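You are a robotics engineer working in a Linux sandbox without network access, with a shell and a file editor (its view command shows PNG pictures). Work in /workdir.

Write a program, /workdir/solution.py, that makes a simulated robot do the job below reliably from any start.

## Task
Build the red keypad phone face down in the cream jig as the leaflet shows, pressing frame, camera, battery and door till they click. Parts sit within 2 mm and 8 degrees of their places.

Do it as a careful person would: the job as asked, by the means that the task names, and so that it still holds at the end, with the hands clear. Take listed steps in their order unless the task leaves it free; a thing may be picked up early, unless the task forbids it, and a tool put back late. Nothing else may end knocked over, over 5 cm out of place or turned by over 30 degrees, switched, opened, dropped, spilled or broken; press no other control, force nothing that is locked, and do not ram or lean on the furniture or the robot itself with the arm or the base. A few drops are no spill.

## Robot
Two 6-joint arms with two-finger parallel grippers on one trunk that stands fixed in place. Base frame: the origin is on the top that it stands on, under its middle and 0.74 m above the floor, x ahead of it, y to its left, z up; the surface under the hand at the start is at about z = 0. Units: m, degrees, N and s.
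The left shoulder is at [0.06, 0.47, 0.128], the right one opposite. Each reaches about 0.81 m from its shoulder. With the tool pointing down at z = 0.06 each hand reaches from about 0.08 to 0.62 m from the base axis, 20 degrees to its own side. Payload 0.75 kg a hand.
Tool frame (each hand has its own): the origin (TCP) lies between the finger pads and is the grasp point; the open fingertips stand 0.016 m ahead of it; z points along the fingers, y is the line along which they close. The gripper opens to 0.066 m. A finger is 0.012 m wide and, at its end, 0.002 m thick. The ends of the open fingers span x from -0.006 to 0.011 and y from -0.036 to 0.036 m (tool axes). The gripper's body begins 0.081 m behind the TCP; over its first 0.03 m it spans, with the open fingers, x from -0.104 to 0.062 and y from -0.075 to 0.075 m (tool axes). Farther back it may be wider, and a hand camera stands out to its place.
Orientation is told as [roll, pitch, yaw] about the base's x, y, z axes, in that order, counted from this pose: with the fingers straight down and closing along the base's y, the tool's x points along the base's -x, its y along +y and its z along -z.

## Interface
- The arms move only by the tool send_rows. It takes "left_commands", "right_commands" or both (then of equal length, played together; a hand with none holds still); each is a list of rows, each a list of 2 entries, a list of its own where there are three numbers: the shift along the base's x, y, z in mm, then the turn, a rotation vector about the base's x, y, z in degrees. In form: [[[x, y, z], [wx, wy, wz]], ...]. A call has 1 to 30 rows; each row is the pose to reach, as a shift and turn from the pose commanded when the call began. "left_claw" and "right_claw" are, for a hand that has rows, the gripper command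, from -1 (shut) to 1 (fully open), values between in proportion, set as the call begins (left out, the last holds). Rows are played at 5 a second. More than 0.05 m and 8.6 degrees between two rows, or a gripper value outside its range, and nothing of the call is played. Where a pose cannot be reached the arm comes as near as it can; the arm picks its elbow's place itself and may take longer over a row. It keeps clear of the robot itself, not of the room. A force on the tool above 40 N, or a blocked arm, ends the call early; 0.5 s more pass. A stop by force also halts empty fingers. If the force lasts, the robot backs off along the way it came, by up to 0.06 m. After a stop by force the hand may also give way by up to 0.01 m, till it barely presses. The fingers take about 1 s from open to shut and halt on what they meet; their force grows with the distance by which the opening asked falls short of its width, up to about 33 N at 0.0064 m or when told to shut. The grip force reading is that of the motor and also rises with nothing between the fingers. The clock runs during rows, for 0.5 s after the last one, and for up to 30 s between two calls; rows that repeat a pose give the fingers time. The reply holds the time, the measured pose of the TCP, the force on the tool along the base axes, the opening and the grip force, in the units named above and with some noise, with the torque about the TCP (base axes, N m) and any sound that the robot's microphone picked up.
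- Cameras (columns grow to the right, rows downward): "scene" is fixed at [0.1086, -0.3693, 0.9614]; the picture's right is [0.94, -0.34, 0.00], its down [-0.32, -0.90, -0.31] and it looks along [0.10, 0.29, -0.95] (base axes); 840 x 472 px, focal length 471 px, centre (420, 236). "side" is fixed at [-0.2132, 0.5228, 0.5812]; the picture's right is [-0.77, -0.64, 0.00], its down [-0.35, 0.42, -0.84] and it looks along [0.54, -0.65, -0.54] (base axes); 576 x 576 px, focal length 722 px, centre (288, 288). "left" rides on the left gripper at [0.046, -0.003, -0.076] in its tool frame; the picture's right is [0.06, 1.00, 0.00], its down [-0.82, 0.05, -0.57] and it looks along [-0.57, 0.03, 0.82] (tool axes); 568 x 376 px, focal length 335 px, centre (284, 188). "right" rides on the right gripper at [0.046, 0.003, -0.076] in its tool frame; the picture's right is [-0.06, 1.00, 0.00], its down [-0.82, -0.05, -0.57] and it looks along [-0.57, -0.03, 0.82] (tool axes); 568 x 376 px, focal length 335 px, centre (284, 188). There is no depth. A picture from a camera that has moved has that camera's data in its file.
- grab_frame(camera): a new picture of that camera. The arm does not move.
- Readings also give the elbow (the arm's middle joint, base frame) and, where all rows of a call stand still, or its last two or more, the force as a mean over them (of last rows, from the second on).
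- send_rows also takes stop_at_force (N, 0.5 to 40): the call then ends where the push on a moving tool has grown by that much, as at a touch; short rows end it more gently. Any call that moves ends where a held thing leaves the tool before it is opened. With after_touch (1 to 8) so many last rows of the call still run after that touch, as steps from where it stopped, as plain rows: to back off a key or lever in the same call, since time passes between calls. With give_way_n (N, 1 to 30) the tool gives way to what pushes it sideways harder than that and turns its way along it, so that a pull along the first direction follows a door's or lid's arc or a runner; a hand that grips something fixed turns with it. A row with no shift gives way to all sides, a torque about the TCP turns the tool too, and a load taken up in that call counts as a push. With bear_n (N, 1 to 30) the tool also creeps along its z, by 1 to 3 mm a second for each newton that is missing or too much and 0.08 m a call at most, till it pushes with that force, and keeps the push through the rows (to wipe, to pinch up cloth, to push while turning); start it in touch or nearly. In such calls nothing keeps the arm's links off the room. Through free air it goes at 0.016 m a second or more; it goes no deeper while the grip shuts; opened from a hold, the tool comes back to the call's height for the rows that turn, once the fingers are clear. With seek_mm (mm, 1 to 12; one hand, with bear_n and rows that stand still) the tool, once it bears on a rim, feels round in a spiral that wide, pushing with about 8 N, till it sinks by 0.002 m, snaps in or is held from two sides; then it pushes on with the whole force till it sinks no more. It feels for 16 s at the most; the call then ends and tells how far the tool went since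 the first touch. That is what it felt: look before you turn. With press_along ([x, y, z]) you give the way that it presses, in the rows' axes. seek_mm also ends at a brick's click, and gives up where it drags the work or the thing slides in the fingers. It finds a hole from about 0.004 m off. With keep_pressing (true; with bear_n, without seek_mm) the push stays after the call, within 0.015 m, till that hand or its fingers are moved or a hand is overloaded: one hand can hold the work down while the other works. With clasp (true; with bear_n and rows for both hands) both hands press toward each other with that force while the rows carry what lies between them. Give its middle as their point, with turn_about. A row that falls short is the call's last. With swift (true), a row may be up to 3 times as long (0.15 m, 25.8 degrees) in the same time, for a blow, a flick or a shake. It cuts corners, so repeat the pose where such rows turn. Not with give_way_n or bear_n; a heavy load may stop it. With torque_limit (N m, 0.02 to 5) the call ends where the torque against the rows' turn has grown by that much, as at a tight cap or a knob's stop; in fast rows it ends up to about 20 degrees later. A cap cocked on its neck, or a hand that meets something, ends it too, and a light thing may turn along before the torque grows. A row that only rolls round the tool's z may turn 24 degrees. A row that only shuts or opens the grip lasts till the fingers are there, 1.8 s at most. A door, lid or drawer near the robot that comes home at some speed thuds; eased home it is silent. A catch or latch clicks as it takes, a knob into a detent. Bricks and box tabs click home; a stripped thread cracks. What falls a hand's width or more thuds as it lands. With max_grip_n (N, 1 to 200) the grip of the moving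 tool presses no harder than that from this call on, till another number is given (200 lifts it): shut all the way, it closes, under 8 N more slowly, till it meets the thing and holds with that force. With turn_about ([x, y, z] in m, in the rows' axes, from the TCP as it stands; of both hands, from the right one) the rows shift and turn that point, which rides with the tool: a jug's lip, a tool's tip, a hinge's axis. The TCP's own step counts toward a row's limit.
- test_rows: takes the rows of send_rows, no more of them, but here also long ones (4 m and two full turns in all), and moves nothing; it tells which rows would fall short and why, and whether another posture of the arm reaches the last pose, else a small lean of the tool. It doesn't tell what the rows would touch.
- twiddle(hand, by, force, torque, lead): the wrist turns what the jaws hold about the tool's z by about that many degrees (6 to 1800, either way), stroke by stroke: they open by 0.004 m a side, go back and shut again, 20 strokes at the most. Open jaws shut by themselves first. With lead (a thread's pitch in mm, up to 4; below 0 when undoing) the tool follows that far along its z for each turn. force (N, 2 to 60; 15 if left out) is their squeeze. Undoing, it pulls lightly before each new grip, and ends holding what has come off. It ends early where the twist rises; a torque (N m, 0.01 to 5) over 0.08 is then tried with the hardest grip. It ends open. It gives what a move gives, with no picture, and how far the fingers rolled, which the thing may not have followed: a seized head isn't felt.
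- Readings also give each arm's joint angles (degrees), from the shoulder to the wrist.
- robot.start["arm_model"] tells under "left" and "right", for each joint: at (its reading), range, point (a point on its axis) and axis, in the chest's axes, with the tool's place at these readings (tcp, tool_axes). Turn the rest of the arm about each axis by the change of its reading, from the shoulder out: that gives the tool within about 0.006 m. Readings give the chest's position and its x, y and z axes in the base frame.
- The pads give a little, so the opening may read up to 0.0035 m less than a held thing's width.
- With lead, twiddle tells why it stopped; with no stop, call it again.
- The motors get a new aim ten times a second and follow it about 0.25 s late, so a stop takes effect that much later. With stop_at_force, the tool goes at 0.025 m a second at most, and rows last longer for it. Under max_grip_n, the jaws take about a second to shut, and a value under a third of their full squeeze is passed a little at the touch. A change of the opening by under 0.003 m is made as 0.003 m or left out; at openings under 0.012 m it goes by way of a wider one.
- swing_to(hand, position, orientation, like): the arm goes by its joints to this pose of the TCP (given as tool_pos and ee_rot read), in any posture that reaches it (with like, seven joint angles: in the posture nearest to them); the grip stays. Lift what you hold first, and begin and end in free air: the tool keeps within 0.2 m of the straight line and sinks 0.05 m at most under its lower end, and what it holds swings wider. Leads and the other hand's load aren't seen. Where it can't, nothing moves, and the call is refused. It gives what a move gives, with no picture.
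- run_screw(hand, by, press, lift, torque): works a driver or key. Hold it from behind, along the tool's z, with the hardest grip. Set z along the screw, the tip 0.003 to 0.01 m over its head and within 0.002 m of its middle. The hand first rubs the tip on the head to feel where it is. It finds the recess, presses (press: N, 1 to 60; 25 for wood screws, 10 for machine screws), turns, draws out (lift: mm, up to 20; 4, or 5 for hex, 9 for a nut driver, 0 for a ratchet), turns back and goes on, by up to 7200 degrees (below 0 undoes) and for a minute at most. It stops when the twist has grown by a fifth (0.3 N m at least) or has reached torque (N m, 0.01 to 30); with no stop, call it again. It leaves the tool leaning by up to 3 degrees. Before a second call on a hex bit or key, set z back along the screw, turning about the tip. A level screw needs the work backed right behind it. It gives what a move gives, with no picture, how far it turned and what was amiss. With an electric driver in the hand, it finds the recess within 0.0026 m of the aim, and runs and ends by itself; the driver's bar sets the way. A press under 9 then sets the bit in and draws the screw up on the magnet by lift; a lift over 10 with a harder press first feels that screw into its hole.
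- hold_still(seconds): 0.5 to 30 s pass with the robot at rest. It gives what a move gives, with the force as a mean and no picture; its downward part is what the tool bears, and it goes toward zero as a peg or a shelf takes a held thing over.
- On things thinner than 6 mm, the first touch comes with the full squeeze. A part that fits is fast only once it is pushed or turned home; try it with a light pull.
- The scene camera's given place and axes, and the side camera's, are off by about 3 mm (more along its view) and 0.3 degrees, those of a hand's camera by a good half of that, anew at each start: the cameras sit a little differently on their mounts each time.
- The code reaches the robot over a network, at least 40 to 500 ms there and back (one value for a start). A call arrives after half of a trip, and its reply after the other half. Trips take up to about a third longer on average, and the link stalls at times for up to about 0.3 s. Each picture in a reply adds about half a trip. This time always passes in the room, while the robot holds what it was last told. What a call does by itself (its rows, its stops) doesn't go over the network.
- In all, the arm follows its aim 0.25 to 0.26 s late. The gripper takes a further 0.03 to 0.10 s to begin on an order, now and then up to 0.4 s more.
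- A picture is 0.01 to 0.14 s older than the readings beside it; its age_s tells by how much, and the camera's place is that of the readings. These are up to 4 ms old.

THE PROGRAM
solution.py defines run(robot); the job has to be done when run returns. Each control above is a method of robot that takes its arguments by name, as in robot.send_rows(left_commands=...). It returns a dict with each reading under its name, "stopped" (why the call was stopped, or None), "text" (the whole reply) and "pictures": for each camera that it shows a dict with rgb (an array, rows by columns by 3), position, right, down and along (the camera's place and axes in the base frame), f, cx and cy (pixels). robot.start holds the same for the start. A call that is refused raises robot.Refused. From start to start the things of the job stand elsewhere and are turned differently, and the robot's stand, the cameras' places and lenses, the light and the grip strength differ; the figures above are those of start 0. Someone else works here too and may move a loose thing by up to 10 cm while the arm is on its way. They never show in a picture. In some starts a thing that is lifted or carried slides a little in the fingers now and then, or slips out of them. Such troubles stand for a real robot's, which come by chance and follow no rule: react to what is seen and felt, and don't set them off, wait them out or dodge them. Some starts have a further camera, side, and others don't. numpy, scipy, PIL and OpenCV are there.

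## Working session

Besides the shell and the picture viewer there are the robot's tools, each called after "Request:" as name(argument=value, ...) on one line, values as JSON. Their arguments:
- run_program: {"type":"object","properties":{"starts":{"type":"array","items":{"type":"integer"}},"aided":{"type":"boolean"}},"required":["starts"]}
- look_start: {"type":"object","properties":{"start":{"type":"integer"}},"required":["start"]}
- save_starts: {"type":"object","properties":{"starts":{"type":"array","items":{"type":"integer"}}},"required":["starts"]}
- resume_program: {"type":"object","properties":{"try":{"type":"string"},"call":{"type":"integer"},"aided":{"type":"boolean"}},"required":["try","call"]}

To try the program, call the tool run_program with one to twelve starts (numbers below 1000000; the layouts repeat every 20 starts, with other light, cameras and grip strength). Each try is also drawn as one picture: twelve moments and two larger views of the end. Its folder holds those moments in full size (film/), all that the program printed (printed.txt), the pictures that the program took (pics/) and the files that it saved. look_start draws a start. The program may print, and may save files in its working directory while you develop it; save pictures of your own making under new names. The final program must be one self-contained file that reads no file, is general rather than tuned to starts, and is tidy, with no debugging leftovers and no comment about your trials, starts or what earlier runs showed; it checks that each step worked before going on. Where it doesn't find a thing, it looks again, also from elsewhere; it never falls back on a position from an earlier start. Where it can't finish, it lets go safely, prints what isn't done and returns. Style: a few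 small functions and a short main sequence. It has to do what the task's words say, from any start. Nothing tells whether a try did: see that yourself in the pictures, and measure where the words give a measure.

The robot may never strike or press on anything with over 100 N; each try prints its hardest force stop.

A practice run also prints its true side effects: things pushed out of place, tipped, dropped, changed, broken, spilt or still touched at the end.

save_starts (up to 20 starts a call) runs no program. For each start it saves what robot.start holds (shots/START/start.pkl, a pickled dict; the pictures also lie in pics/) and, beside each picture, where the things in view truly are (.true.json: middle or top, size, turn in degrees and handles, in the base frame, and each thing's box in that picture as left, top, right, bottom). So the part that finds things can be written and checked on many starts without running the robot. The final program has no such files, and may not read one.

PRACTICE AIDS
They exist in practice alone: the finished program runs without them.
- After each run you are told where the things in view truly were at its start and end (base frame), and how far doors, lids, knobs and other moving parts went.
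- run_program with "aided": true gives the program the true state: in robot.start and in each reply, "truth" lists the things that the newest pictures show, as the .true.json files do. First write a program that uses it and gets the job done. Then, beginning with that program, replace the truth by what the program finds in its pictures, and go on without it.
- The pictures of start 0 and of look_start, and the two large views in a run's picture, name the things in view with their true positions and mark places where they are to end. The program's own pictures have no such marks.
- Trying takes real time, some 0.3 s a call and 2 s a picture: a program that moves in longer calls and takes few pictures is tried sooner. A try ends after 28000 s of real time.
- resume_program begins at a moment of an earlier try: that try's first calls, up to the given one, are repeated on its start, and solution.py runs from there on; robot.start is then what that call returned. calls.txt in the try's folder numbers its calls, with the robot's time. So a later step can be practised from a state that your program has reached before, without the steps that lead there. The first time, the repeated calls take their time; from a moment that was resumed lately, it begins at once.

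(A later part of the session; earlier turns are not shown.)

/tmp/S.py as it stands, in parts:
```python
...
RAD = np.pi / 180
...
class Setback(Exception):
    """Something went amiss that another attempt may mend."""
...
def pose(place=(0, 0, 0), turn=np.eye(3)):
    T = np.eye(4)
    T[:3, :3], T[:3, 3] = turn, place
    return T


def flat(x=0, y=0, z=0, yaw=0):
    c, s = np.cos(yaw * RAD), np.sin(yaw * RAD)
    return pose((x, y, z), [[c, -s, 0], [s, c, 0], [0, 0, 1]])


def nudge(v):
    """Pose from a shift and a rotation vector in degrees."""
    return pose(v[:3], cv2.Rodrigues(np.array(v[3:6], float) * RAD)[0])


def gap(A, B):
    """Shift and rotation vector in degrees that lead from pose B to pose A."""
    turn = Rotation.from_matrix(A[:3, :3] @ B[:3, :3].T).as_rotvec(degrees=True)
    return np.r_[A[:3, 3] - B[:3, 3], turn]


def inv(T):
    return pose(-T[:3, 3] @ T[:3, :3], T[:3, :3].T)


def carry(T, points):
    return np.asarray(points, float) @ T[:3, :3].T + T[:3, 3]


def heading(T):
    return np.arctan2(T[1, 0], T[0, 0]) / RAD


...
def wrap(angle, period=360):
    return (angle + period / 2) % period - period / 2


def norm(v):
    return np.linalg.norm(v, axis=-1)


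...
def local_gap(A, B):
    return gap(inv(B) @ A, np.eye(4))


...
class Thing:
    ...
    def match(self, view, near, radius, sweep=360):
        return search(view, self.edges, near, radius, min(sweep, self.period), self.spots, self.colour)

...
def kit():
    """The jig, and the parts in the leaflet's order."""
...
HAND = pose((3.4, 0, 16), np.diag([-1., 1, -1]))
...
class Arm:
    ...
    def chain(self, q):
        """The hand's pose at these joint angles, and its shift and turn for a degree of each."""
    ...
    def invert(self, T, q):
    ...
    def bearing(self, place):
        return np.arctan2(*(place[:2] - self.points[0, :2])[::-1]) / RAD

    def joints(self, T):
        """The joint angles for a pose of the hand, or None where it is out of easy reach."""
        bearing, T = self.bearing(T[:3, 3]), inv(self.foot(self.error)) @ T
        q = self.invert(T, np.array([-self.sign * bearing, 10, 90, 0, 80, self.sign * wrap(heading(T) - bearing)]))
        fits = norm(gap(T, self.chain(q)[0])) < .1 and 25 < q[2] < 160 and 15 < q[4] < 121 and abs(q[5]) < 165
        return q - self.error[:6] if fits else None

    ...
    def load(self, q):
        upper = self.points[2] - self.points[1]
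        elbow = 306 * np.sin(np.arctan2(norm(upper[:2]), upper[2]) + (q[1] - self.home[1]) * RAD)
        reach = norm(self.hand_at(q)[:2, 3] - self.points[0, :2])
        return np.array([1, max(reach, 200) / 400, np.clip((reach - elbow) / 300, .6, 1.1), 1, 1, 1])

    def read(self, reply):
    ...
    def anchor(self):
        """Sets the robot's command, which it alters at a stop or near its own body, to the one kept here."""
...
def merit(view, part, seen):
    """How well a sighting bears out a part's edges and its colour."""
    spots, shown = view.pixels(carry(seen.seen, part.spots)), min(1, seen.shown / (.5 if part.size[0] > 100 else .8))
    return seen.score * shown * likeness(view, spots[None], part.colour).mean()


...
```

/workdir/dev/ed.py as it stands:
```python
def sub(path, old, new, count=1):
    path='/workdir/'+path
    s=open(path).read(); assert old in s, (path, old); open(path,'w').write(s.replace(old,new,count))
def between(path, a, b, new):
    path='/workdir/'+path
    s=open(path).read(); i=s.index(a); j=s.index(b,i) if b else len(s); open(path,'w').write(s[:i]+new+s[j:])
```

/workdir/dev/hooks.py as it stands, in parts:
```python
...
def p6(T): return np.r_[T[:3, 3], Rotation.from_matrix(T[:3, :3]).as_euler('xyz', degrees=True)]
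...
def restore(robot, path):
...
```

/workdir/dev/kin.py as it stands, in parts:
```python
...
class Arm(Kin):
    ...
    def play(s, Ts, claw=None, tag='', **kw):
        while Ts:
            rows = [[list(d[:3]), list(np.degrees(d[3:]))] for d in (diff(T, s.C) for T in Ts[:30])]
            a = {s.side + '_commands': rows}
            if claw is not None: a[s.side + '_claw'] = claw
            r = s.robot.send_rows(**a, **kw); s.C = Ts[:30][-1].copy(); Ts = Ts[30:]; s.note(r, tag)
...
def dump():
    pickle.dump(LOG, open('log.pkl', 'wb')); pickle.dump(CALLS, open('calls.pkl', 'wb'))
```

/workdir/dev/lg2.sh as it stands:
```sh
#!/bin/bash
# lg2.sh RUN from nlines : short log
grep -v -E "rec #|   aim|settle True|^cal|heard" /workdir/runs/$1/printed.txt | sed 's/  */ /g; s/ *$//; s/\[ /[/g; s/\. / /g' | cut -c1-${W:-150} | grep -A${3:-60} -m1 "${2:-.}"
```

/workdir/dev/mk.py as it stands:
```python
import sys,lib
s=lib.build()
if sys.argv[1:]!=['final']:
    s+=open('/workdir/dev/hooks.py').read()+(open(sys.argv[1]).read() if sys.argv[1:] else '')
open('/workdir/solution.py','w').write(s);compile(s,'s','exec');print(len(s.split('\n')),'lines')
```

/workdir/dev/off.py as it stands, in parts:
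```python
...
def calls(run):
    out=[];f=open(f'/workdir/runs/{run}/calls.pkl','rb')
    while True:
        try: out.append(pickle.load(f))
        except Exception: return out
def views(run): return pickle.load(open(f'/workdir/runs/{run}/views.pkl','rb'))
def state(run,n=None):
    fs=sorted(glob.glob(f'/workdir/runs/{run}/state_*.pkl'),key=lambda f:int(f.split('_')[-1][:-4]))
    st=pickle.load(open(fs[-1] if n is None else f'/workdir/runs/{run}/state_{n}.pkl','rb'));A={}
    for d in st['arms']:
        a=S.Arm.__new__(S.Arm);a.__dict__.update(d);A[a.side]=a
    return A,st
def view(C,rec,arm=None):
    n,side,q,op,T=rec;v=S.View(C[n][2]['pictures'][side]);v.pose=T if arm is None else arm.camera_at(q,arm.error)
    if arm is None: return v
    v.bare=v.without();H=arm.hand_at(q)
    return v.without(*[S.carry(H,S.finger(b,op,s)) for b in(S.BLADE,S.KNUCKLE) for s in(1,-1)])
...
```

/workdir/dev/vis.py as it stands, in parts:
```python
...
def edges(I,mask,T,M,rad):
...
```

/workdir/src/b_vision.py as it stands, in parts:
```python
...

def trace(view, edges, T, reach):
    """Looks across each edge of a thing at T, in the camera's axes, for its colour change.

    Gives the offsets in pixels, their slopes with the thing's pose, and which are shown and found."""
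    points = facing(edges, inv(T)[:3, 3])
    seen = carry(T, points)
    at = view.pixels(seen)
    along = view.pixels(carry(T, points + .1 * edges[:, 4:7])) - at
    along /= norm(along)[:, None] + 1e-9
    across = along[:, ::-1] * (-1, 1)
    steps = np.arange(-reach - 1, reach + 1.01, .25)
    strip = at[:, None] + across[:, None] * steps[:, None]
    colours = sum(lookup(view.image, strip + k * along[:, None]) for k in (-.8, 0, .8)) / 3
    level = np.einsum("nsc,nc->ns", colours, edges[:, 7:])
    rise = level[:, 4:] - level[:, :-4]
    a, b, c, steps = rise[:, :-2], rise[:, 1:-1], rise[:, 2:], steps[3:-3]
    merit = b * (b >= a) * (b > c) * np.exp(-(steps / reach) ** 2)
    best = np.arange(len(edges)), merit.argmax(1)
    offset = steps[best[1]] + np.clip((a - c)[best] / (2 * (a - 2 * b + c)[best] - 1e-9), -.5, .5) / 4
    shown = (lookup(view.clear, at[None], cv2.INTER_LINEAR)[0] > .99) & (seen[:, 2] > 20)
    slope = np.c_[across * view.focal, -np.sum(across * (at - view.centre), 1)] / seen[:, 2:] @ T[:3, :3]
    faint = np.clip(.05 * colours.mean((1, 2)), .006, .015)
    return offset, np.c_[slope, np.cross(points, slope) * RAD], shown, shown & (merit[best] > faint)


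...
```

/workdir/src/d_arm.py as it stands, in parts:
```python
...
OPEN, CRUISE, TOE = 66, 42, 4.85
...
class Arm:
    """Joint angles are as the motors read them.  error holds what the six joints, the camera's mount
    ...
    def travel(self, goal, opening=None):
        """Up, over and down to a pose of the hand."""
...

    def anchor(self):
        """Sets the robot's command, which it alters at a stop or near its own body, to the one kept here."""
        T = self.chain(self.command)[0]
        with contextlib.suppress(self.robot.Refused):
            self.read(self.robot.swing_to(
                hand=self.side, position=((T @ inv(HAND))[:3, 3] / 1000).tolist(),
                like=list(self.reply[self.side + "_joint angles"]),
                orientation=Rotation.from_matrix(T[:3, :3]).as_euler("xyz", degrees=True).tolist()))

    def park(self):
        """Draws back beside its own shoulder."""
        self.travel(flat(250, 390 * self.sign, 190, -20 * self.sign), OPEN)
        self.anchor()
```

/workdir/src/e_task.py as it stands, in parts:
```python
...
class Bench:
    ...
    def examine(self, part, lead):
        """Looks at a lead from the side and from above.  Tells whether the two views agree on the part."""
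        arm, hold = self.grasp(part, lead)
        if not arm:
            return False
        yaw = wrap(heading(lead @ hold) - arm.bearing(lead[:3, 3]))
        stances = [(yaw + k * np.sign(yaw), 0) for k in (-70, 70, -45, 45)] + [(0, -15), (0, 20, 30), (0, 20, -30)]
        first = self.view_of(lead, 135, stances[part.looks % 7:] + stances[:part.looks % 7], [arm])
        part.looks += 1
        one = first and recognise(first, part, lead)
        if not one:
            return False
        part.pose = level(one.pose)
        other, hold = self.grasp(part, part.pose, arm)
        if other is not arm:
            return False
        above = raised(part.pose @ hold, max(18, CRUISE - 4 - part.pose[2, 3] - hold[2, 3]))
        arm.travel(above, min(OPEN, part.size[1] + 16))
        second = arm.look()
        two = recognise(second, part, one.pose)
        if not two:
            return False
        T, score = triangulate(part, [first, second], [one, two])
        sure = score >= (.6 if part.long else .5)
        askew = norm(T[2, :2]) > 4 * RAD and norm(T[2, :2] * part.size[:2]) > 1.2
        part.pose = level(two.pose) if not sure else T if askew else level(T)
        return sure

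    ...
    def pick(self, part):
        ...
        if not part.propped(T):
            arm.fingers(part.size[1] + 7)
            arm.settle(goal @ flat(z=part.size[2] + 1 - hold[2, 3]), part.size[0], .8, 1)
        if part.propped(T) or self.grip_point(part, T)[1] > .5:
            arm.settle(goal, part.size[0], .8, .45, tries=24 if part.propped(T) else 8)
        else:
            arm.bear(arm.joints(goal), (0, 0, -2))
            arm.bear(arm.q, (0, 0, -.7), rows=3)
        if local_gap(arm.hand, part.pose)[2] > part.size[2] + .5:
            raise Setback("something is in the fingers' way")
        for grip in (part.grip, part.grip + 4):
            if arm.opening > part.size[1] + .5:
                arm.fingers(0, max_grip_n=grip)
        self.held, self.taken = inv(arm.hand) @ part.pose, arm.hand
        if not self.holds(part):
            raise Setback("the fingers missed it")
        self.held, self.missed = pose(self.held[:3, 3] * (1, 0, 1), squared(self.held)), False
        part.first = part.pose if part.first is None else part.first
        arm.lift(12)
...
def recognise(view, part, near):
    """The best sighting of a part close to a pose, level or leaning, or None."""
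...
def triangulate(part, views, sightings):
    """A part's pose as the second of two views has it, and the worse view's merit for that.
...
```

View /workdir/dev/a.png

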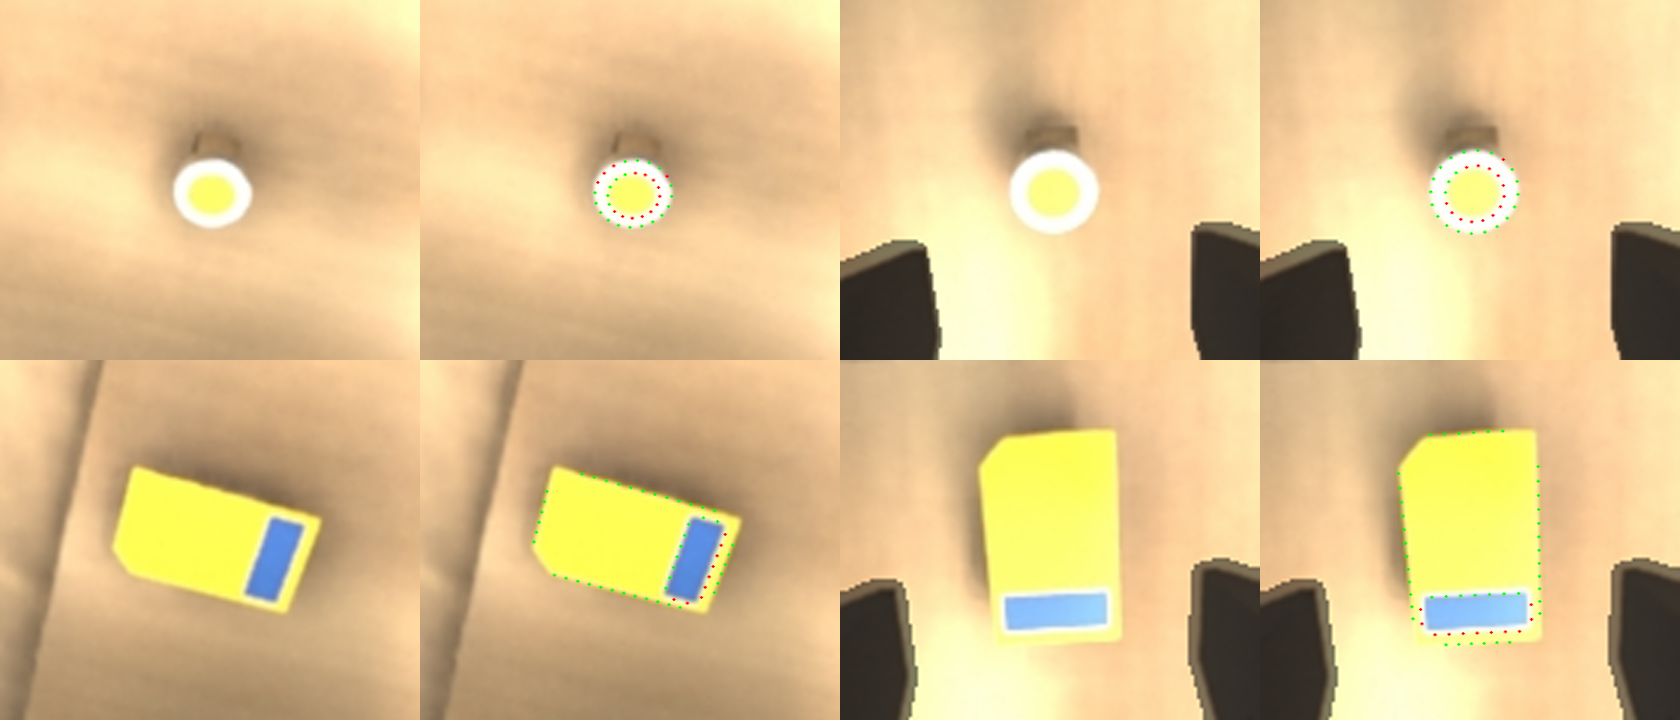

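```bash
cd /workdir/dev; grep -H "located.*camera" ../runs/04*_start3/printed.txt ../runs/03*_start3/printed.txt | cut -c1-200; for r in ../runs/04*_start3; do grep -A3 "located.*camera" $r/printed.txt | tail -3| cut -c1-150; done; cat x9.py | head -30
cat > x11.py <<'E'
BASE = 327
def main(robot):
    b = restore(robot, '/workdir/runs/045_start43/state_323.pkl'); arm = b.busy = b.arms[1]; arm.read(robot.start)
    arm.command = arm.q.copy(); arm.anchor()
    start = arm.chain(arm.command)[0] @ inv(HAND); first = True
    for across in (0, 17, 34, 50, 70):
      out = []
      for lean in (0, 10, 21, 27, 33):
        def ok(r):
            global first
            T = flat(60 + r * np.cos(50 * RAD), -470 + r * np.sin(50 * RAD), 17, 50 + across) @ nudge((0, 0, 0, 0, lean, 0))
            rep = robot.r.test_rows(right_commands=[gap(T @ inv(HAND), start).reshape(2, 3).tolist()])
            return rep['text']
        rs = list(range(180, 100, -6)); Ts = [flat(60 + r * np.cos(50 * RAD), -470 + r * np.sin(50 * RAD), 17, 50 + across) @ nudge((0, 0, 0, 0, lean, 0)) for r in rs]
        rep = robot.r.test_rows(right_commands=[gap(T @ inv(HAND), start).reshape(2, 3).tolist() for T in Ts])
        print(across, lean, [k for k in rep if k not in ('text',)] if across == lean == 0 else '', rep['text'][:420])
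E
python mk.py x11.py
```

```text
../runs/042_start3/printed.txt: located #453 camera right [ 140.98 -368.84   14.93  -96.2 ] true [ 148. -366.   16.   22.  -97.    0.]
../runs/042_start3/printed.txt: located #488 camera right [ 207.33 -238.09    0.39 -135.22] true [ 214. -234.    0.    6.  -90.    0.]
../runs/042_start3/printed.txt: located #501 camera right [ 208.86 -238.42   -0.91 -132.97] true [ 215. -236.    0.    6.  -90.    0.]
../runs/042_start3/printed.txt: located #528 camera right [ 221.18 -220.19    0.14 -130.81] true [ 227. -217.    0.    6.  -89.    0.]
../runs/042_start3/printed.txt: located #543 camera right [ 222.38 -220.63    0.2  -128.57] true [ 228. -218.    0.    6.  -89.    0.]
../runs/042_start3/printed.txt: located #573 camera right [ 216.21 -197.6    -0.22 -145.87] true [ 222. -194.    0.    6.  -92.    0.]
../runs/042_start3/printed.txt: located #587 camera right [ 216.19 -196.79   -0.3  -136.12] true [ 222. -194.    0.    6.  -91.    0.]
../runs/042_start3/printed.txt: located #617 camera right [ 198.52 -179.33   -0.52 -136.88] true [ 205. -177.    0.    6.  -98.    0.]
../runs/042_start3/printed.txt: located #637 camera right [ 198.57 -179.16    0.6  -146.69] true [ 204. -176.    0.    6.  -98.    0.]
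../runs/042_start3/printed.txt: located #663 camera right [ 193.65 -157.12   -0.24 -174.55] true [ 199. -154.    0.    6. -100.    0.]
../runs/039_start3/printed.txt: located #347 camera right [ 140.46 -369.14   15.17  -96.68] true [ 148. -366.   16.   22.  -97.    0.]
../runs/039_start3/printed.txt: located #359 camera right [ 140.72 -369.45   15.64  -96.91] true [ 148. -366.   16.   22.  -97.    0.]
../runs/039_start3/printed.txt: located #371 camera right [ 140.5  -369.12   15.89  -97.25] true [ 148. -366.   16.   22.  -97.    0.]
../runs/039_start3/printed.txt: located #383 camera right [ 140.45 -369.16   16.34  -96.9 ] true [ 148. -366.   16.   22.  -97.    0.]
../runs/039_start3/printed.txt: located #395 camera right [ 140.59 -369.21   16.    -96.65] true [ 148. -366.   16.   22.  -97.    0.]
../runs/039_start3/printed.txt: located #407 camera right [ 140.56 -369.02   16.15  -97.01] true [ 148. -366.   16.   22.  -97.    0.]
   settle True 1 calls [ 0.04  0.17  0.07  0.05  0.09 -0.19]
 picked #669 width 8.4 force 9.4 hold [  0.12   0.    -0.72   0.     0.08 180.  ]
   aim #671 0.92 hold [  2.73  -0.02  -0.72  -0.02   0.09 180.  ] on seat [-1.6   0.22 10.91 -0.19 -0.08 -0.02] base [ 0.42 -0.41 -0.07] true [ 260. -
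VERB=0
RNG=np.random.default_rng(SEED); OFF={}
_over=Bench.over
def over(s,p,seat):
    if p.name not in OFF:
        a=RNG.uniform(0,7); OFF[p.name]=flat(*(RNG.uniform(1.4,2.6)*np.array([np.cos(a),np.sin(a)]))); print('OFF',p.name,OFF[p.name][:2,3])
    return _over(s,p,seat@OFF[p.name])
Bench.over=over
after(Bench,'place',lambda r,n0,s,p: OFF.__setitem__(p.name,np.eye(4)))
def main(robot):
    b = restore(robot, '/workdir/runs/%s/state_%d.pkl' % (RUN, BASE))
    for a in b.arms: a.play=np.clip(a.play,PLAY-.25,PLAY+.25)
    for p in b.parts:
        if not p.fitted: b.fit(p)
    b.use(None)
1288 lines
```

Request:
resume_program(try="045_start43", call=327, aided=true)

```text
start 43: the program ran to its end; ended at 521 s after 26 calls; force stops 0; side effects: none; picture: runs/046_start43/film.png
truly, at the start (base frame, m): front housing middle [0.122, 0.035, 0.02], turned -68.0 degrees; rubber keymat middle [0.18, 0.098, 0.018], turned -68.0 degrees; display module middle [0.209, 0.028, 0.018], turned -68.0 degrees; keypad circuit board middle [0.269, 0.094, 0.017], turned -68.0 degrees; loudspeaker middle [0.233, -0.276, 0.018], turned -97.0 degrees; sim card middle [0.221, -0.38, 0.016], turned -97.0 degrees; middle frame middle [0.103, -0.123, 0.005], turned 133.0 degrees; keypad battery middle [0.305, -0.334, 0.019], turned -97.0 degrees; battery door middle [0.436, -0.049, 0.004], turned -118.0 degrees; top cap middle [0.455, 0.51, 0.013], turned -90.0 degrees; bottom cap middle [0.365, 0.51, 0.005], turned -90.0 degrees; charging board middle [0.396, 0.36, 0.021], turned -90.0 degrees; copper contact plate middle [0.318, 0.36, 0.021], turned -90.0 degrees; power bank leaflet middle [0.619, 0.51, 0.133], turned -90.0 degrees; circuit parts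 rest middle [0.318, 0.325, 0.008], turned -90.0 degrees; spring plate middle [0.24, 0.36, 0.018], turned -90.0 degrees
truly, at the end (base frame, m): front housing middle [0.26, -0.09, 0.016], turned -90.0 degrees; rubber keymat middle [0.259, -0.069, 0.015], turned -90.0 degrees; display module middle [0.259, -0.113, 0.015], turned -90.0 degrees; keypad circuit board middle [0.259, -0.091, 0.018], turned -90.0 degrees; loudspeaker middle [0.233, -0.276, 0.018], turned -97.0 degrees; sim card middle [0.221, -0.38, 0.016], turned -96.0 degrees; middle frame middle [0.26, -0.09, 0.02], turned -90.0 degrees; camera module middle [0.148, -0.367, 0.019], turned -96.0 degrees; keypad battery middle [0.305, -0.334, 0.019], turned -97.0 degrees; battery door middle [0.436, -0.049, 0.004], turned -118.0 degrees; small parts rest middle [0.235, -0.326, 0.008], turned -97.0 degrees; spring plate middle [0.24, 0.36, 0.018], turned -90.0 degrees; copper contact plate middle [0.318, 0.36, 0.021], turned -90.0 degrees; circuit parts rest middle [0.318, 0.325, 0.008], turned -90.0 degrees; charge indicator middle [0.235, 0.265, 0.014], turned -90.0 degrees; torch module middle [0.29, 0.265, 0.014], turned -90.0 degrees
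```

```bash
cd /workdir/dev; cut -c1-520 ../runs/046_start43/printed.txt | head -40; W=140 ./lg2.sh 042_start3 "FIT.*middle frame" 12
```

```text
0 0 ['stopped', 'right hand would fall short', 'truth', 'pictures'] right hand would fall short: row 9, 10, 11, 12, 13, 14 (row 9: the arm would meet the robot's body; short by 0.008 m and 0.0 degrees; no clear posture reaches the last pose from here)
0 10  right hand would fall short: row 11, 12, 13, 14 (row 11: the arm would meet the robot's body; short by 0.007 m and 0.0 degrees; no clear posture reaches the last pose from here)
0 21  right hand would fall short: row 12, 13, 14 (row 12: the arm would meet the robot's body; short by 0.004 m and 0.0 degrees; no clear posture reaches the last pose from here)
0 27  right hand would fall short: row 13, 14 (row 13: the arm would meet the robot's body; short by 0.009 m and 0.0 degrees; no clear posture reaches the last pose from here)
0 33  right hand would fall short: row 13, 14 (row 13: the arm would meet the robot's body; short by 0.008 m and 0.0 degrees; no clear posture reaches the last pose from here)
17 0  right hand would fall short: row 8, 9, 10, 11, 12, 13, 14 (row 8: the arm would meet the robot's body; short by 0.003 m and 0.0 degrees; no clear posture reaches the last pose from here)
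17 10  right hand would fall short: row 11, 12, 13, 14 (row 11: the arm would meet the robot's body; short by 0.008 m and 0.0 degrees; no clear posture reaches the last pose from here)
17 21  right hand would fall short: row 12, 13, 14 (row 12: the arm would meet the robot's body; short by 0.005 m and 0.0 degrees; no clear posture reaches the last pose from here)
17 27  right hand would fall short: row 13, 14 (row 13: the arm would meet the robot's body; short by 0.008 m and 0.0 degrees; no clear posture reaches the last pose from here)
17 33  right hand would fall short: row 13, 14 (row 13: the arm would meet the robot's body; short by 0.006 m and 0.0 degrees; no clear posture reaches the last pose from here)
34 0  right hand would fall short: row 7, 8, 9, 10, 11, 12, 13, 14 (row 7: the arm would meet the robot's body; short by 0.007 m and 0.0 degrees; no clear posture reaches the last pose from here)
34 10  right hand would fall short: row 9, 10, 11, 12, 13, 14 (row 9: the arm would meet the robot's body; short by 0.006 m and 0.0 degrees; no clear posture reaches the last pose from here)
34 21  right hand would fall short: row 11, 12, 13, 14 (row 11: the arm would meet the robot's body; short by 0.005 m and 0.0 degrees; no clear posture reaches the last pose from here)
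34 27  right hand would fall short: row 12, 13, 14 (row 12: the arm would meet the robot's body; short by 0.008 m and 0.0 degrees; no clear posture reaches the last pose from here)
34 33  right hand would fall short: row 12, 13, 14 (row 12: the arm would meet the robot's body; short by 0.007 m and 0.0 degrees; no clear posture reaches the last pose from here)
50 0  right hand would fall short: row 5, 6, 7, 8, 9, 10, 11, 12, 13, 14 (row 5: the arm would meet the robot's body; short by 0.004 m and 0.0 degrees; no clear posture reaches the last pose from here)
50 10  right hand would fall short: row 7, 8, 9, 10, 11, 12, 13, 14 (row 7: the arm would meet the robot's body; short by 0.004 m and 0.0 degrees; no clear posture reaches the last pose from here)
50 21  right hand would fall short: row 9, 10, 11, 12, 13, 14 (row 9: the arm would meet the robot's body; short by 0.004 m and 0.0 degrees; no clear posture reaches the last pose from here)
50 27  right hand would fall short: row 11, 12, 13, 14 (row 11: the arm would meet the robot's body; short by 0.008 m and 0.0 degrees; no clear posture reaches the last pose from here)
50 33  right hand would fall short: row 11, 12, 13, 14 (row 11: the arm would meet the robot's body; short by 0.007 m and 0.0 degrees; no clear posture reaches the last pose from here)
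70 0  right hand would fall short: row 5, 6, 7, 8, 9, 10, 11, 12, 13, 14 (row 5: the arm would meet the robot's body; short by 0.005 m and 0.0 degrees; no clear posture reaches the last pose from here)
70 10  right hand would fall short: row 6, 7, 8, 9, 10, 11, 12, 13, 14 (row 6: the arm would meet the robot's body; short by 0.006 m and 0.0 degrees; no clear posture reaches the last pose from here)
70 21  right hand would fall short: row 7, 8, 9, 10, 11, 12, 13, 14 (row 7: the arm would meet the robot's body; short by 0.005 m and 0.0 degrees; no clear posture reaches the last pose from here)
70 27  right hand would fall short: row 8, 9, 10, 11, 12, 13, 14 (row 8: the arm would meet the robot's body; short by 0.005 m and 0.0 degrees; no clear posture reaches the last pose from here)
70 33  right hand would fall short: row 9, 10, 11, 12, 13, 14 (row 9: the arm would meet the robot's body; short by 0.005 m and 0.0 degrees; no clear posture reaches the last pose from here)
calls 328 sim 519.4 real 9 cpu 1 fitted 0                                                                                                                                                                                                                                                                                                                                                                                                                                                                                               
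FIT #449 t784 middle frame
 tri 1.00 [140.98 -368.84 14.93 1.12 -0.14 -96.2 ]
 located #453 camera right [140.98 -368.84 14.93 -96.2 ] true [148 -366 16 22 -97 0.]
 picked #458 width 8.4 force 10.3 hold [-0.7 0 -1.38 0 20.83 180 ]
DROP #462 camera f 0.53 [206.51 -237.35 59.37 -93.16] true [214 -234 0 6 -90 0.]
Setback with the camera: dropped on purpose
 examine failed #467 [210.92 -226.99 16 -92.82] true [214 -234 0 6 -90 0.]
 examine failed #471 [220.51 -380 0 -53.44] true [214 -234 0 6 -90 0.]
 examine failed #476 [235.23 265.97 0 -92.82] true [214 -234 0 6 -90 0.]
 tri 0.47 [207.58 -237.95 0.18 -0.55 -2.61 -129.93]
 examine failed #484 [207.35 -237.9 0 -132.19] true [214 -234 0 6 -90 0.]
 tri 0.55 [207.33 -238.09 0.39 3.23 -1.37 -135.22]
 located #488 camera right [207.33 -238.09 0.39 -135.22] true [214 -234 0 6 -90 0.]
```

```bash
cd /workdir/dev; python - <<'E'
from u1 import *
for run,n,stn in (('045_start43',340,323),('042_start3',456,449)):
    C=calls(run);A,st=state(run,stn);arm=A['right'];arm.read(C[n][2])
    for nm,T in (('est',arm.hand),('read',arm.chain(arm.q)[0]),('cmd',arm.chain(arm.q+arm.play.mean(0)*arm.load(arm.q))[0])):
        w=S.carry(T,(0,0,70));print(run,nm,p6(T),'r %.1f'%S.norm(T[:2,3]-arm.points[0,:2]),'wrist %.1f'%S.norm(w[:2]-arm.points[0,:2]),'across %.1f'%S.wrap(S.heading(T)-arm.bearing(w),180),'tipacross %.1f'%S.wrap(S.heading(T)-arm.bearing(T[:3,3]),180))
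    print(arm.error)
for ac,rs in {0:(140,127,118,117,116),17:(141,128,119,116,114),34:(151,138,125,122,121),50:(160,148,136,128,127),70:(161,156,149,143,137)}.items():
    o=[]
    for lean,r in zip((0,10,21,27,33),rs):
        T=S.flat(60+r*np.cos(50*S.RAD),-470+r*np.sin(50*S.RAD),17,50+ac)@S.nudge((0,0,0,0,lean,0));w=S.carry(T,(0,0,70));o.append('%.0f@%.0f'%(S.norm(w[:2]-arm.points[0,:2]),S.wrap(S.heading(T)-arm.bearing(w),180)))
    print(ac,o)
# the spread of read against estimated radius near the shoulders
for f in sorted(glob.glob('/workdir/runs/04[45]*/calls.pkl')):
    A,st=state(f.split('/')[3]);arm=A['right'];T=S.flat(141,-369,17,83)@S.nudge((0,0,0,0,21,0));R=arm.chain(arm.joints(T))[0];print(f.split('/')[3],'%.1f'%S.norm(R[:2,3]-arm.points[0,:2]),p6(R).round(0),end=' | ')
E
```

```text
045_start43 est [ 144.89 -366.31   16.82   -0.52   20.91   83.52] r 133.9 wrist 155.2 across 27.6 tipacross 32.8
045_start43 read [ 142.64 -356.62   13.76    0.44   18.13   82.62] r 140.2 wrist 159.9 across 25.1 tipacross 28.7
045_start43 cmd [ 144.09 -353.45   15.82    0.15   17.35   82.6 ] r 143.7 wrist 162.4 across 24.9 tipacross 28.4
[ 0.32 -0.54  0.15 -1.96  2.19  0.34  0.68 -1.12  4.05 -0.05 -0.34  0.12 -0.56  0.13]
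042_start3 est [ 141.18 -368.07   16.1    -0.17   20.93   83.57] r 130.3 wrist 152.0 across 27.0 tipacross 32.1
042_start3 read [ 138.82 -358.14   13.06    0.78   18.14   82.73] r 136.8 wrist 156.8 across 24.5 tipacross 27.9
042_start3 cmd [ 140.69 -354.34   15.33    0.46   17.26   82.65] r 141.0 wrist 160.0 across 24.3 tipacross 27.5
[ 0.26 -0.7   0.18 -1.97  2.21  0.37 -1.25  0.12 -5.62 -0.11 -0.3   0.11 -0.67  0.2 ]
0 ['140@0', '139@-0', '143@0', '149@0', '154@0']
17 ['141@17', '140@16', '143@14', '147@13', '151@13']
34 ['151@34', '148@31', '146@29', '149@27', '154@26']
50 ['160@50', '156@47', '153@43', '150@41', '154@39']
70 ['161@70', '161@66', '159@61', '157@59', '154@57']
044_start22 129.2 [ 135. -365.   15.    1.   20.   80.] | 044_start31 133.8 [ 135. -359.   14.   -0.   18.   76.] | 044_start33 133.0 [ 144. -367.   17.   -2.   21.   81.] | 044_start39 126.7 [ 140. -371.   17.    0.   21.   83.] | 045_start40 140.0 [ 158. -370.   18.   -6.   21.   83.] | 045_start41 127.0 [ 146. -376.   18.   -2.   23.   84.] | 045_start42 129.6 [ 136. -365.   15.    1.   20.   80.] | 045_start43 135.9 [ 139. -359.   14.    1.   18.   82.] | 045_start44 129.1 [ 139. -368.   16.    1.   21.   87.] | 045_start45 140.2 [ 149. -362.   15.   -3.   19.   85.] | 045_start46 133.1 [ 144. -366.   16.    1.   20.   89.] | 045_start53 132.6 [ 145. -368.   17.   -2.   21.   81.] | 
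```

```bash
cd /workdir/dev; python - <<'E'
from u1 import *
for run,a,b,stn in (('045_start43',323,360,323),('042_start3',449,459,449)):
    C=calls(run);A,st=state(run,stn);arm=A['right'];cmd=arm.chain(arm.command)[0]@S.inv(S.HAND)
    for n in range(a+1,b):
        nm,kw,r=C[n]
        if nm=='swing_to': print(n,kw['position'],kw['orientation']); 
        if r is None or nm=='grab_frame': continue
        if 'right_commands' in kw:
            rows=np.array(kw['right_commands']).reshape(-1,6);ps=[S.pose(cmd[:3,3]+x[:3],Rotation.from_rotvec(x[3:],degrees=True).as_matrix()@cmd[:3,:3]) for x in rows];cmd=ps[-1]
            mg=[]
            for P in ps:
                T=P@S.HAND;w=S.carry(T,(0,0,70));mg.append(S.norm(w[:2]-arm.points[0,:2])-140-.42*max(0,abs(S.wrap(S.heading(T)-arm.bearing(w),180))-10))
        arm.read(r);T=cmd@S.HAND
        if n<335 or n>350: print(n,'cmd',p6(T).round(1),'read',p6(arm.chain(arm.q)[0]).round(1),'dq',(arm.invert(T,arm.q)-arm.q).round(2),'min margin %.0f'%min(mg))
print(C[456][2]['text'])
E
```

```text
324 cmd [ 144.4 -386.3   58.1   30.1   16.6   46.6] read [ 149.8 -385.6   56.    29.3   17.    47.8] dq [-1.3  -1.41  1.11  0.82  0.55 -0.35] min margin -1
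326 cmd [ 137.8 -358.4   34.9    0.9   18.    82.1] read [ 141.9 -356.5   34.2    0.5   18.1   82.8] dq [ 0.13 -0.75  0.48  0.74  0.36  0.49] min margin -2
328 cmd [ 139.8 -356.1   15.9    0.7   17.4   81.9] read [ 143.  -355.8   14.     0.3   18.    82.6] dq [-0.06 -1.06  0.32  0.87  0.33  0.1 ] min margin 10
329 cmd [ 139.8 -356.2   15.9    0.7   17.4   81.9] read [ 142.8 -356.5   13.6    0.3   18.1   82.7] dq [-0.05 -1.11  0.23  0.9   0.38  0.19] min margin 10
330 cmd [ 139.7 -356.2   15.9    0.7   17.4   81.9] read [ 142.8 -356.4   13.6    0.3   18.1   82.6] dq [-0.   -1.13  0.25  0.89  0.38  0.18] min margin 10
331 cmd [ 139.6 -356.1   15.9    0.7   17.4   81.9] read [ 142.7 -356.5   13.6    0.3   18.1   82.6] dq [ 0.02 -1.11  0.22  0.89  0.39  0.2 ] min margin 10
332 cmd [ 139.6 -356.1   16.     0.7   17.4   81.9] read [ 142.7 -356.5   13.6    0.4   18.1   82.6] dq [ 0.07 -1.12  0.22  0.84  0.39  0.24] min margin 10
333 cmd [ 139.6 -356.1   16.     0.7   17.4   81.9] read [ 142.7 -356.5   13.6    0.4   18.1   82.6] dq [ 0.07 -1.12  0.22  0.84  0.39  0.23] min margin 10
334 cmd [ 139.6 -356.1   16.     0.7   17.4   81.9] read [ 142.5 -356.5   13.6    0.4   18.1   82.6] dq [ 0.07 -1.1   0.22  0.81  0.36  0.25] min margin 10
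351 cmd [ 139.6 -356.1   16.     0.7   17.4   81.9] read [ 142.4 -357.5   14.4    0.5   18.3   82.6] dq [ 0.18 -0.98  0.23  0.8   0.03  0.35] min margin 10
352 cmd [ 139.6 -356.1   16.     0.7   17.4   81.9] read [ 143.2 -356.7   14.2    0.2   18.1   82.7] dq [ 0.07 -0.96  0.24  1.02  0.25  0.25] min margin 13
353 cmd [ 139.6 -356.1   16.     0.7   17.4   81.9] read [ 142.8 -356.9   14.3    0.3   18.2   82.6] dq [ 0.07 -0.99  0.26  0.91  0.16  0.23] min margin 13
354 cmd [ 145.  -351.4   53.8   -0.1   16.7   82.7] read [ 147.  -355.    49.4   -0.3   18.2   82.9] dq [ 0.14 -1.43 -0.26  0.87  0.33 -0.16] min margin 13
355 [0.1459660643239588, -0.34359591531905437, 0.06818159618389512] [-0.05769948353894666, 16.67535322289652, 82.73007647578511]
355 cmd [ 145.  -351.4   53.8   -0.1   16.7   82.7] read [ 145.  -353.4   51.8   -0.    17.3   82.6] dq [ 0.12 -0.5  -0.22  0.17  0.08 -0.14] min margin 13
356 cmd [ 135.9 -386.5   56.7   30.5   17.2   49.6] read [ 140.1 -377.1   54.3   11.5   18.9   69.6] dq [-28.86   3.22   2.05  13.82   4.23 -12.51] min margin -6
357 [0.14684607426905122, -0.3861612379385674, 0.0689023221581004] [30.502940776130107, 17.197132982570864, 49.64082573266527]
359 cmd [ 111.  -385.9  152.3    2.3   21.1   52.3] read [ 115.6 -378.4  149.9  -14.4   32.7   70.2] dq [-25.5  -11.24   2.23  12.71  -3.89  -3.58] min margin -17
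450 cmd [ 144.5 -379.    58.5   30.2   16.4   49. ] read [ 146.4 -379.7   57.9   30.1   17.1   49.4] dq [-0.2  -0.86  0.57  0.47 -0.15 -0.19] min margin 4
452 cmd [ 138.3 -357.    35.3    0.8   17.9   83.6] read [ 138.7 -357.2   34.5    1.    17.8   83.3] dq [ 0.43 -0.14 -0.06 -0.16  0.22  0.21] min margin 2
454 cmd [ 140.5 -355.1   15.     0.6   17.3   82.9] read [ 139.3 -357.    13.2    0.7   18.    82.7] dq [-0.12 -0.54 -0.18  0.02  0.04 -0.33] min margin 11
455 cmd [ 140.5 -355.1   15.1    0.6   17.3   82.9] read [ 138.9 -357.7   12.6    0.7   18.    82.7] dq [-0.14 -0.5  -0.39  0.03  0.21 -0.4 ] min margin 11
456 cmd [ 140.9 -354.5   15.8    0.6   17.3   82.9] read [ 138.8 -358.1   13.1    0.8   18.1   82.7] dq [-0.12 -0.49 -0.54  0.03  0.18 -0.37] min margin 14
457 cmd [ 140.9 -354.5   15.8    0.6   17.3   82.9] read [ 139.3 -357.8   12.9    0.8   18.    82.9] dq [-0.05 -0.5  -0.52  0.06  0.29 -0.15] min margin 14
458 cmd [ 142.2 -351.6   29.4    0.4   16.6   82.9] read [ 138.8 -357.4   25.     0.9   17.9   82.7] dq [-0.01 -0.79 -0.82 -0.1   0.17 -0.32] min margin 15
t: 798.0
left_tool_pos: [0.2474, 0.3882, 0.2047]
left_ee_rot: [-2.0, 0.1, -19.3]
left_wrist_force: [0.0, -0.4, -0.5]
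left_ft_torque: [0.04, -0.01, 0.01]
left_gripper_width: 0.0659
left_grasp_force: 0.0
left_joint angles: [21.5, -29.3, 0.0, 122.1, 2.1, 87.3, 2.2]
left_elbow: [-0.0281, 0.505, 0.419]
right_tool_pos: [0.1401, -0.35, 0.0272]
right_ee_rot: [0.8, 18.2, 82.7]
right_wrist_force: [-0.8, 0.1, -0.6]
right_ft_torque: [-0.06, 0.0, -0.02]
right_gripper_width: 0.0255
right_grasp_force: 0.1
right_joint angles: [63.5, -12.1, 0.0, 148.4, -5.9, 61.3, -15.6]
right_elbow: [0.0583, -0.474, 0.4339]
right joints allow a turn about the tool's z of: [190.0, -160.0]
chest position: [0.0, 0.0, 0.1279]
chest axes: [[1.0, 0.0, 0.0], [0.0, 1.0, 0.0], [0.0, 0.0, 1.0]]
```

```bash
cd /workdir/dev; python - <<'E'
from ed import *
between('src/d_arm.py','    def anchor(self):','    def park','''    def anchor(self):
        """Sets the robot's command, which it alters at a stop or near its own body, to the one kept here,
        or failing that to where the arm stands."""
        for self.command in (self.command, self.q + self.play.mean(0) * self.load(self.q), self.q):
            T = self.chain(self.command)[0]
            with contextlib.suppress(self.robot.Refused):
                return self.read(self.robot.swing_to(
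                    hand=self.side, position=((T @ inv(HAND))[:3, 3] / 1000).tolist(),
                    like=list(self.reply[self.side + "_joint angles"]),
                    orientation=Rotation.from_matrix(T[:3, :3]).as_euler("xyz", degrees=True).tolist()))

''')
sub('src/e_task.py','''        arm.travel(above, min(OPEN, part.size[1] + 16))
''','''        arm.travel(above, min(OPEN, part.size[1] + 16))
        arm.anchor()
''')
sub('src/e_task.py','''        if local_gap(arm.hand, part.pose)[2] > part.size[2] + .5:
            raise Setback("something is in the fingers' way")
''','''        if local_gap(arm.hand, part.pose)[2] > part.size[2] + .5 or norm(gap(arm.hand, goal)[:2]) > 3:
            raise Setback("the fingers do not get round it")
''')
E
cat > v3.py <<'E'
# located heights of parts on posts, re-evaluated
from u1 import *
import os
from multiprocessing import Pool
def load(run):
    f=f'/tmp/pairs_{run}.pkl'
    if os.path.exists(f): return pickle.load(open(f,'rb'))
    C=calls(run);A,st=state(run);V={r[0]:r for r in views(run)};L=open(f'/workdir/runs/{run}/printed.txt').read().split('\n');out=[];recs=[]
    for l in L:
        if m:=re.match(r'   rec #(\d+)',l): recs.append(int(m.group(1)))
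        if m:=re.match(r' located #\d+ (.*?) (left|right) \[(.*?)\] true \[(.*?)\]',l):
            x,t=[np.array(m.group(k).split(),float) for k in(3,4)]
            if t[2] in(16,0) and t[5]==0 and len(recs)>1: out.append((m.group(1),m.group(2),x,t,[(C[n][2]['pictures'],V[n],A[V[n][1]].__dict__) for n in recs[-2:]]))
    pickle.dump(out,open(f,'wb'));return out
def one(run):
    jig,parts=S.kit();P={p.name:p for p in parts};R=[]
    for name,side,x,t,vs in load(run):
        W=[]
        for pic,rec,d in vs:
            a=S.Arm.__new__(S.Arm);a.__dict__.update(d);W.append(view({rec[0]:(0,0,{'pictures':pic})},rec,a))
        p=P[name];a=S.recognise(W[0],p,S.flat(*x[:2],t[2],x[3]));b=a and S.recognise(W[1],p,a.pose)
        if not b: R.append((name,side,np.nan,0));continue
        T,sc=S.triangulate(p,W,[a,b]);R.append((name,side,T[2,3]-t[2],sc))
    return R
if __name__=='__main__':
    runs=sorted(f.split('/')[3] for f in glob.glob('/workdir/runs/04[345]*/views.pkl'));D={};Sc={}
    for run,R in zip(runs,Pool(4).map(one,runs)):
        small=[r for r in R if r[0] in('microphone','earpiece','camera','vibration motor','loudspeaker','SIM card','battery')]
        med=np.nanmedian([r[2] for r in small])
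        if len(sys.argv)>1: print(run,' '.join('%s %.1f/%.2f'%(r[0][:3],r[2],r[3]) for r in small))
        for r in R: D.setdefault(r[0],[]).append(r[2]-med);Sc.setdefault(r[0],[]).append(r[3])
    for k,v in D.items(): print('%-16s'%k,len(v),'mean %.2f sd %.2f max %.2f'%(np.nanmean(v),np.nanstd(v),np.nanmax(np.abs(v))),'scores',np.sort(Sc[k])[:4],'med %.2f'%np.median(Sc[k]))
E
nproc; time python v3.py 1
```

```text
2
043_start10 mic 0.9/1.00 ear 0.1/1.00 cam 0.4/0.58 vib 1.0/1.00 lou 0.5/1.00 SIM 1.1/1.00 bat 1.0/1.00
043_start11 mic 1.1/1.00 ear -0.0/1.00 cam 0.9/0.95 vib 1.1/1.00 lou 0.7/0.98 SIM 1.6/1.00 bat 1.3/0.99
043_start13 mic 0.0/1.00 ear 0.5/0.97 cam -0.0/0.86 vib 0.6/0.97 lou -0.6/0.98 SIM 0.4/1.00 bat 0.5/0.98
043_start14 mic 0.2/0.96 ear -0.1/1.00 cam -0.8/0.86 vib 0.5/0.97 lou -0.8/0.98 SIM 0.7/1.00 bat 0.6/0.96
043_start15 mic 0.1/1.00 ear -0.1/1.00 cam 0.1/0.89 vib 0.5/1.00 lou 0.1/1.00 SIM 0.6/1.00 bat 0.6/1.00
043_start17 mic 0.6/1.00 ear 0.3/1.00 cam 0.1/1.00 vib 0.9/1.00 lou -0.2/0.98 SIM 0.9/1.00 bat 0.7/0.99
043_start19 mic 0.4/1.00 ear 0.9/1.00 cam 0.1/0.82 vib 0.5/1.00 lou 0.1/0.98 SIM 0.8/1.00 bat 0.9/0.96
043_start21 mic 0.2/1.00 ear 0.7/1.00 cam 0.5/0.95 vib 0.5/1.00 lou 0.1/0.96 SIM 0.6/1.00 bat 0.5/1.00
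044_start22 mic 0.9/1.00 ear 0.5/1.00 cam 0.4/0.85 vib 0.8/0.94 lou 1.0/0.92 SIM 1.0/1.00 bat 0.9/0.99
044_start31 mic 1.0/1.00 ear 0.5/1.00 cam 1.0/0.98 vib 0.8/0.97 lou 0.5/1.00 SIM 0.7/1.00 bat 0.9/0.94
044_start33 mic 0.5/1.00 ear 0.3/1.00 cam 0.3/0.98 vib 0.4/1.00 lou -0.2/1.00 SIM 0.4/1.00 bat 0.2/0.99
044_start39 mic 0.5/1.00 ear 0.4/1.00 cam 0.2/0.89 vib 0.5/1.00 lou 0.1/0.98 SIM 0.7/1.00 bat 0.7/1.00
045_start40 mic 0.5/1.00 ear 0.6/1.00 cam 0.0/0.95 vib 0.3/1.00 lou 0.4/1.00 SIM 0.7/1.00 bat 1.0/1.00
045_start41 mic 0.1/1.00 ear 0.7/1.00 cam 0.2/0.84 vib 0.4/0.89 lou -0.0/1.00 SIM 0.8/1.00 bat 0.7/0.99
045_start42 mic 0.1/0.82 ear 0.9/0.97 cam 0.2/0.93 vib 1.9/0.50 lou 0.3/0.88 SIM 2.9/0.74 SIM 2.7/0.63 bat 1.3/0.97
045_start43 mic 0.2/1.00 ear 0.2/1.00 cam 0.1/0.91
045_start44 mic 1.2/1.00 ear 0.8/1.00 cam 0.5/0.85 vib 0.9/0.78 lou 0.2/1.00 SIM 0.5/1.00 bat 0.6/1.00
045_start45 mic 0.2/1.00 ear 0.2/1.00 cam 0.1/0.86 vib 0.5/1.00 lou -0.0/0.98 SIM 1.0/1.00 bat 0.6/1.00
045_start46 mic -0.2/1.00 ear -0.6/1.00 cam 0.1/0.75 vib 0.1/0.83 lou -0.6/0.92 SIM 0.9/0.98 bat 0.7/0.97
045_start53 mic -0.1/0.96 ear -0.0/1.00 cam 0.0/0.89 vib 0.4/0.97 lou -0.3/1.00 SIM 0.4/1.00 bat 0.6/0.98
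front housing    21 mean -0.43 sd 0.49 max 1.41 scores [0.87 0.92 0.94 0.97] med 1.00
display          20 mean -0.30 sd 0.57 max 1.37 scores [0.68 0.75 0.75 0.77] med 0.80
keymat           20 mean -0.05 sd 0.47 max 1.08 scores [0.88 0.9  0.91 0.91] med 0.94
microphone       20 mean -0.07 sd 0.28 max 0.99 scores [0.82 0.96 0.96 1.  ] med 1.00
earpiece         20 mean -0.17 sd 0.37 max 1.15 scores [0.97 0.97 1.   1.  ] med 1.00
circuit board    21 mean -0.05 sd 0.45 max 1.15 scores [0.75 0.76 0.8  0.81] med 0.85
middle frame     20 mean 0.17 sd 0.38 max 0.98 scores [0.85 0.88 0.92 0.92] med 0.99
camera           20 mean -0.28 sd 0.29 max 0.95 scores [0.58 0.75 0.82 0.84] med 0.89
vibration motor  19 mean 0.15 sd 0.23 max 0.82 scores [0.5  0.78 0.83 0.89] med 1.00
loudspeaker      19 mean -0.44 sd 0.29 max 1.01 scores [0.88 0.92 0.92 0.96] med 0.98
SIM card         20 mean 0.42 sd 0.48 max 1.76 scores [0.63 0.74 0.98 1.  ] med 1.00
battery          19 mean 0.23 sd 0.19 max 0.56 scores [0.94 0.96 0.96 0.97] med 0.99
battery door     19 mean 0.31 sd 0.41 max 0.87 scores [0.85 0.89 0.94 0.96] med 0.99
real	1m47.221s
user	3m28.360s
sys	0m2.504s
```

```bash
cd /workdir/dev; cp ../src/b_vision.py /tmp/b_vision.py; python - <<'E'
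from ed import *
sub('src/b_vision.py','''    return offset, np.c_[slope, np.cross(points, slope) * RAD], shown, shown & (merit[best] > faint)
''','''    burnt = np.einsum("nsc,nc->ns", colours > .97, edges[:, 7:] ** 2)
    inside, outside = (burnt[best[0], np.clip(best[1] + 3 + k, 0, burnt.shape[1] - 1)] for k in (-5, 5))
    offset, blur = offset - BLOOM * (inside - outside), 1 + SLACK * abs(inside - outside)    # what is overexposed looks larger
    return offset / blur, np.c_[slope, np.cross(points, slope) * RAD] / blur[:, None], shown, shown & (merit[best] > faint)
''')
sub('src/b_vision.py','def trace(','import os\nBLOOM, SLACK = map(float, os.environ.get("BL", ".5 .5").split())\ndef trace(')
E
sed -i 's|glob.glob(./workdir/runs/04\[345\]\*/views.pkl.)|glob.glob("/workdir/runs/%s/views.pkl"%os.environ.get("R","04[345]*"))|; s/Pool(4)/Pool(2)/' v3.py
for b in "0 0" ".4 .5" ".6 .5" ".8 .5" ".6 1"; do echo $b; BL="$b" R="045_start4[1246]" python v3.py 1 | head -4; done
```

```text
0 0
045_start41 mic 0.1/1.00 ear 0.7/1.00 cam 0.2/0.84 vib 0.4/0.89 lou -0.0/1.00 SIM 0.8/1.00 bat 0.7/0.99
045_start42 mic 0.1/0.82 ear 0.9/0.97 cam 0.2/0.93 vib 1.9/0.50 lou 0.3/0.88 SIM 2.9/0.74 SIM 2.7/0.63 bat 1.3/0.97
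045_start44 mic 1.2/1.00 ear 0.8/1.00 cam 0.5/0.85 vib 0.9/0.78 lou 0.2/1.00 SIM 0.5/1.00 bat 0.6/1.00
045_start46 mic -0.2/1.00 ear -0.6/1.00 cam 0.1/0.75 vib 0.1/0.83 lou -0.6/0.92 SIM 0.9/0.98 bat 0.7/0.97
.4 .5
045_start41 mic 0.1/1.00 ear 0.7/1.00 cam 0.2/0.84 vib 0.4/0.89 lou -0.0/1.00 SIM 0.8/1.00 bat 0.7/0.99
045_start42 mic 0.2/1.00 ear 0.7/1.00 cam 0.2/0.93 vib 2.1/0.69 lou 0.4/1.00 SIM 1.9/0.89 SIM 2.0/0.70 bat 1.1/0.91
045_start44 mic 1.2/1.00 ear 0.8/1.00 cam 0.5/0.85 vib 0.9/0.78 lou 0.2/1.00 SIM 0.5/1.00 bat 0.6/1.00
045_start46 mic -0.2/1.00 ear -0.6/1.00 cam 0.1/0.75 vib 0.1/0.83 lou -0.6/0.92 SIM 0.9/0.98 bat 0.7/0.97
.6 .5
045_start41 mic 0.1/1.00 ear 0.7/1.00 cam 0.2/0.84 vib 0.4/0.89 lou -0.0/1.00 SIM 0.8/1.00 bat 0.7/0.99
045_start42 mic 0.2/1.00 ear 0.6/1.00 cam 0.2/0.93 vib 2.1/0.69 lou 0.3/1.00 SIM 1.5/0.89 SIM 1.5/0.70 bat 0.9/0.88
045_start44 mic 1.2/1.00 ear 0.8/1.00 cam 0.5/0.85 vib 0.9/0.78 lou 0.2/1.00 SIM 0.5/1.00 bat 0.6/1.00
045_start46 mic -0.2/1.00 ear -0.6/1.00 cam 0.1/0.75 vib 0.1/0.83 lou -0.6/0.92 SIM 0.9/0.98 bat 0.7/0.97
.8 .5
045_start41 mic 0.1/1.00 ear 0.7/1.00 cam 0.2/0.84 vib 0.4/0.89 lou -0.0/1.00 SIM 0.8/1.00 bat 0.7/0.99
045_start42 mic 0.2/1.00 ear 0.6/1.00 cam 0.2/0.93 vib 1.9/0.72 lou 0.3/1.00 SIM 1.0/0.98 SIM 1.1/0.67 bat 0.6/0.90
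045_start44 mic 1.2/1.00 ear 0.8/1.00 cam 0.5/0.85 vib 0.9/0.78 lou 0.2/1.00 SIM 0.5/1.00 bat 0.6/1.00
045_start46 mic -0.2/1.00 ear -0.6/1.00 cam 0.1/0.75 vib 0.1/0.83 lou -0.6/0.92 SIM 0.9/0.98 bat 0.7/0.97
.6 1
045_start41 mic 0.1/1.00 ear 0.7/1.00 cam 0.2/0.84 vib 0.4/0.89 lou -0.0/1.00 SIM 0.8/1.00 bat 0.7/0.99
045_start42 mic 0.2/1.00 ear 0.7/1.00 cam 0.2/0.93 vib 2.1/0.72 lou 0.3/1.00 SIM 1.4/0.94 SIM 1.6/0.70 bat 0.9/0.93
045_start44 mic 1.2/1.00 ear 0.8/1.00 cam 0.5/0.85 vib 0.9/0.78 lou 0.2/1.00 SIM 0.5/1.00 bat 0.6/1.00
045_start46 mic -0.2/1.00 ear -0.6/1.00 cam 0.1/0.75 vib 0.1/0.83 lou -0.6/0.92 SIM 0.9/0.98 bat 0.7/0.97
```

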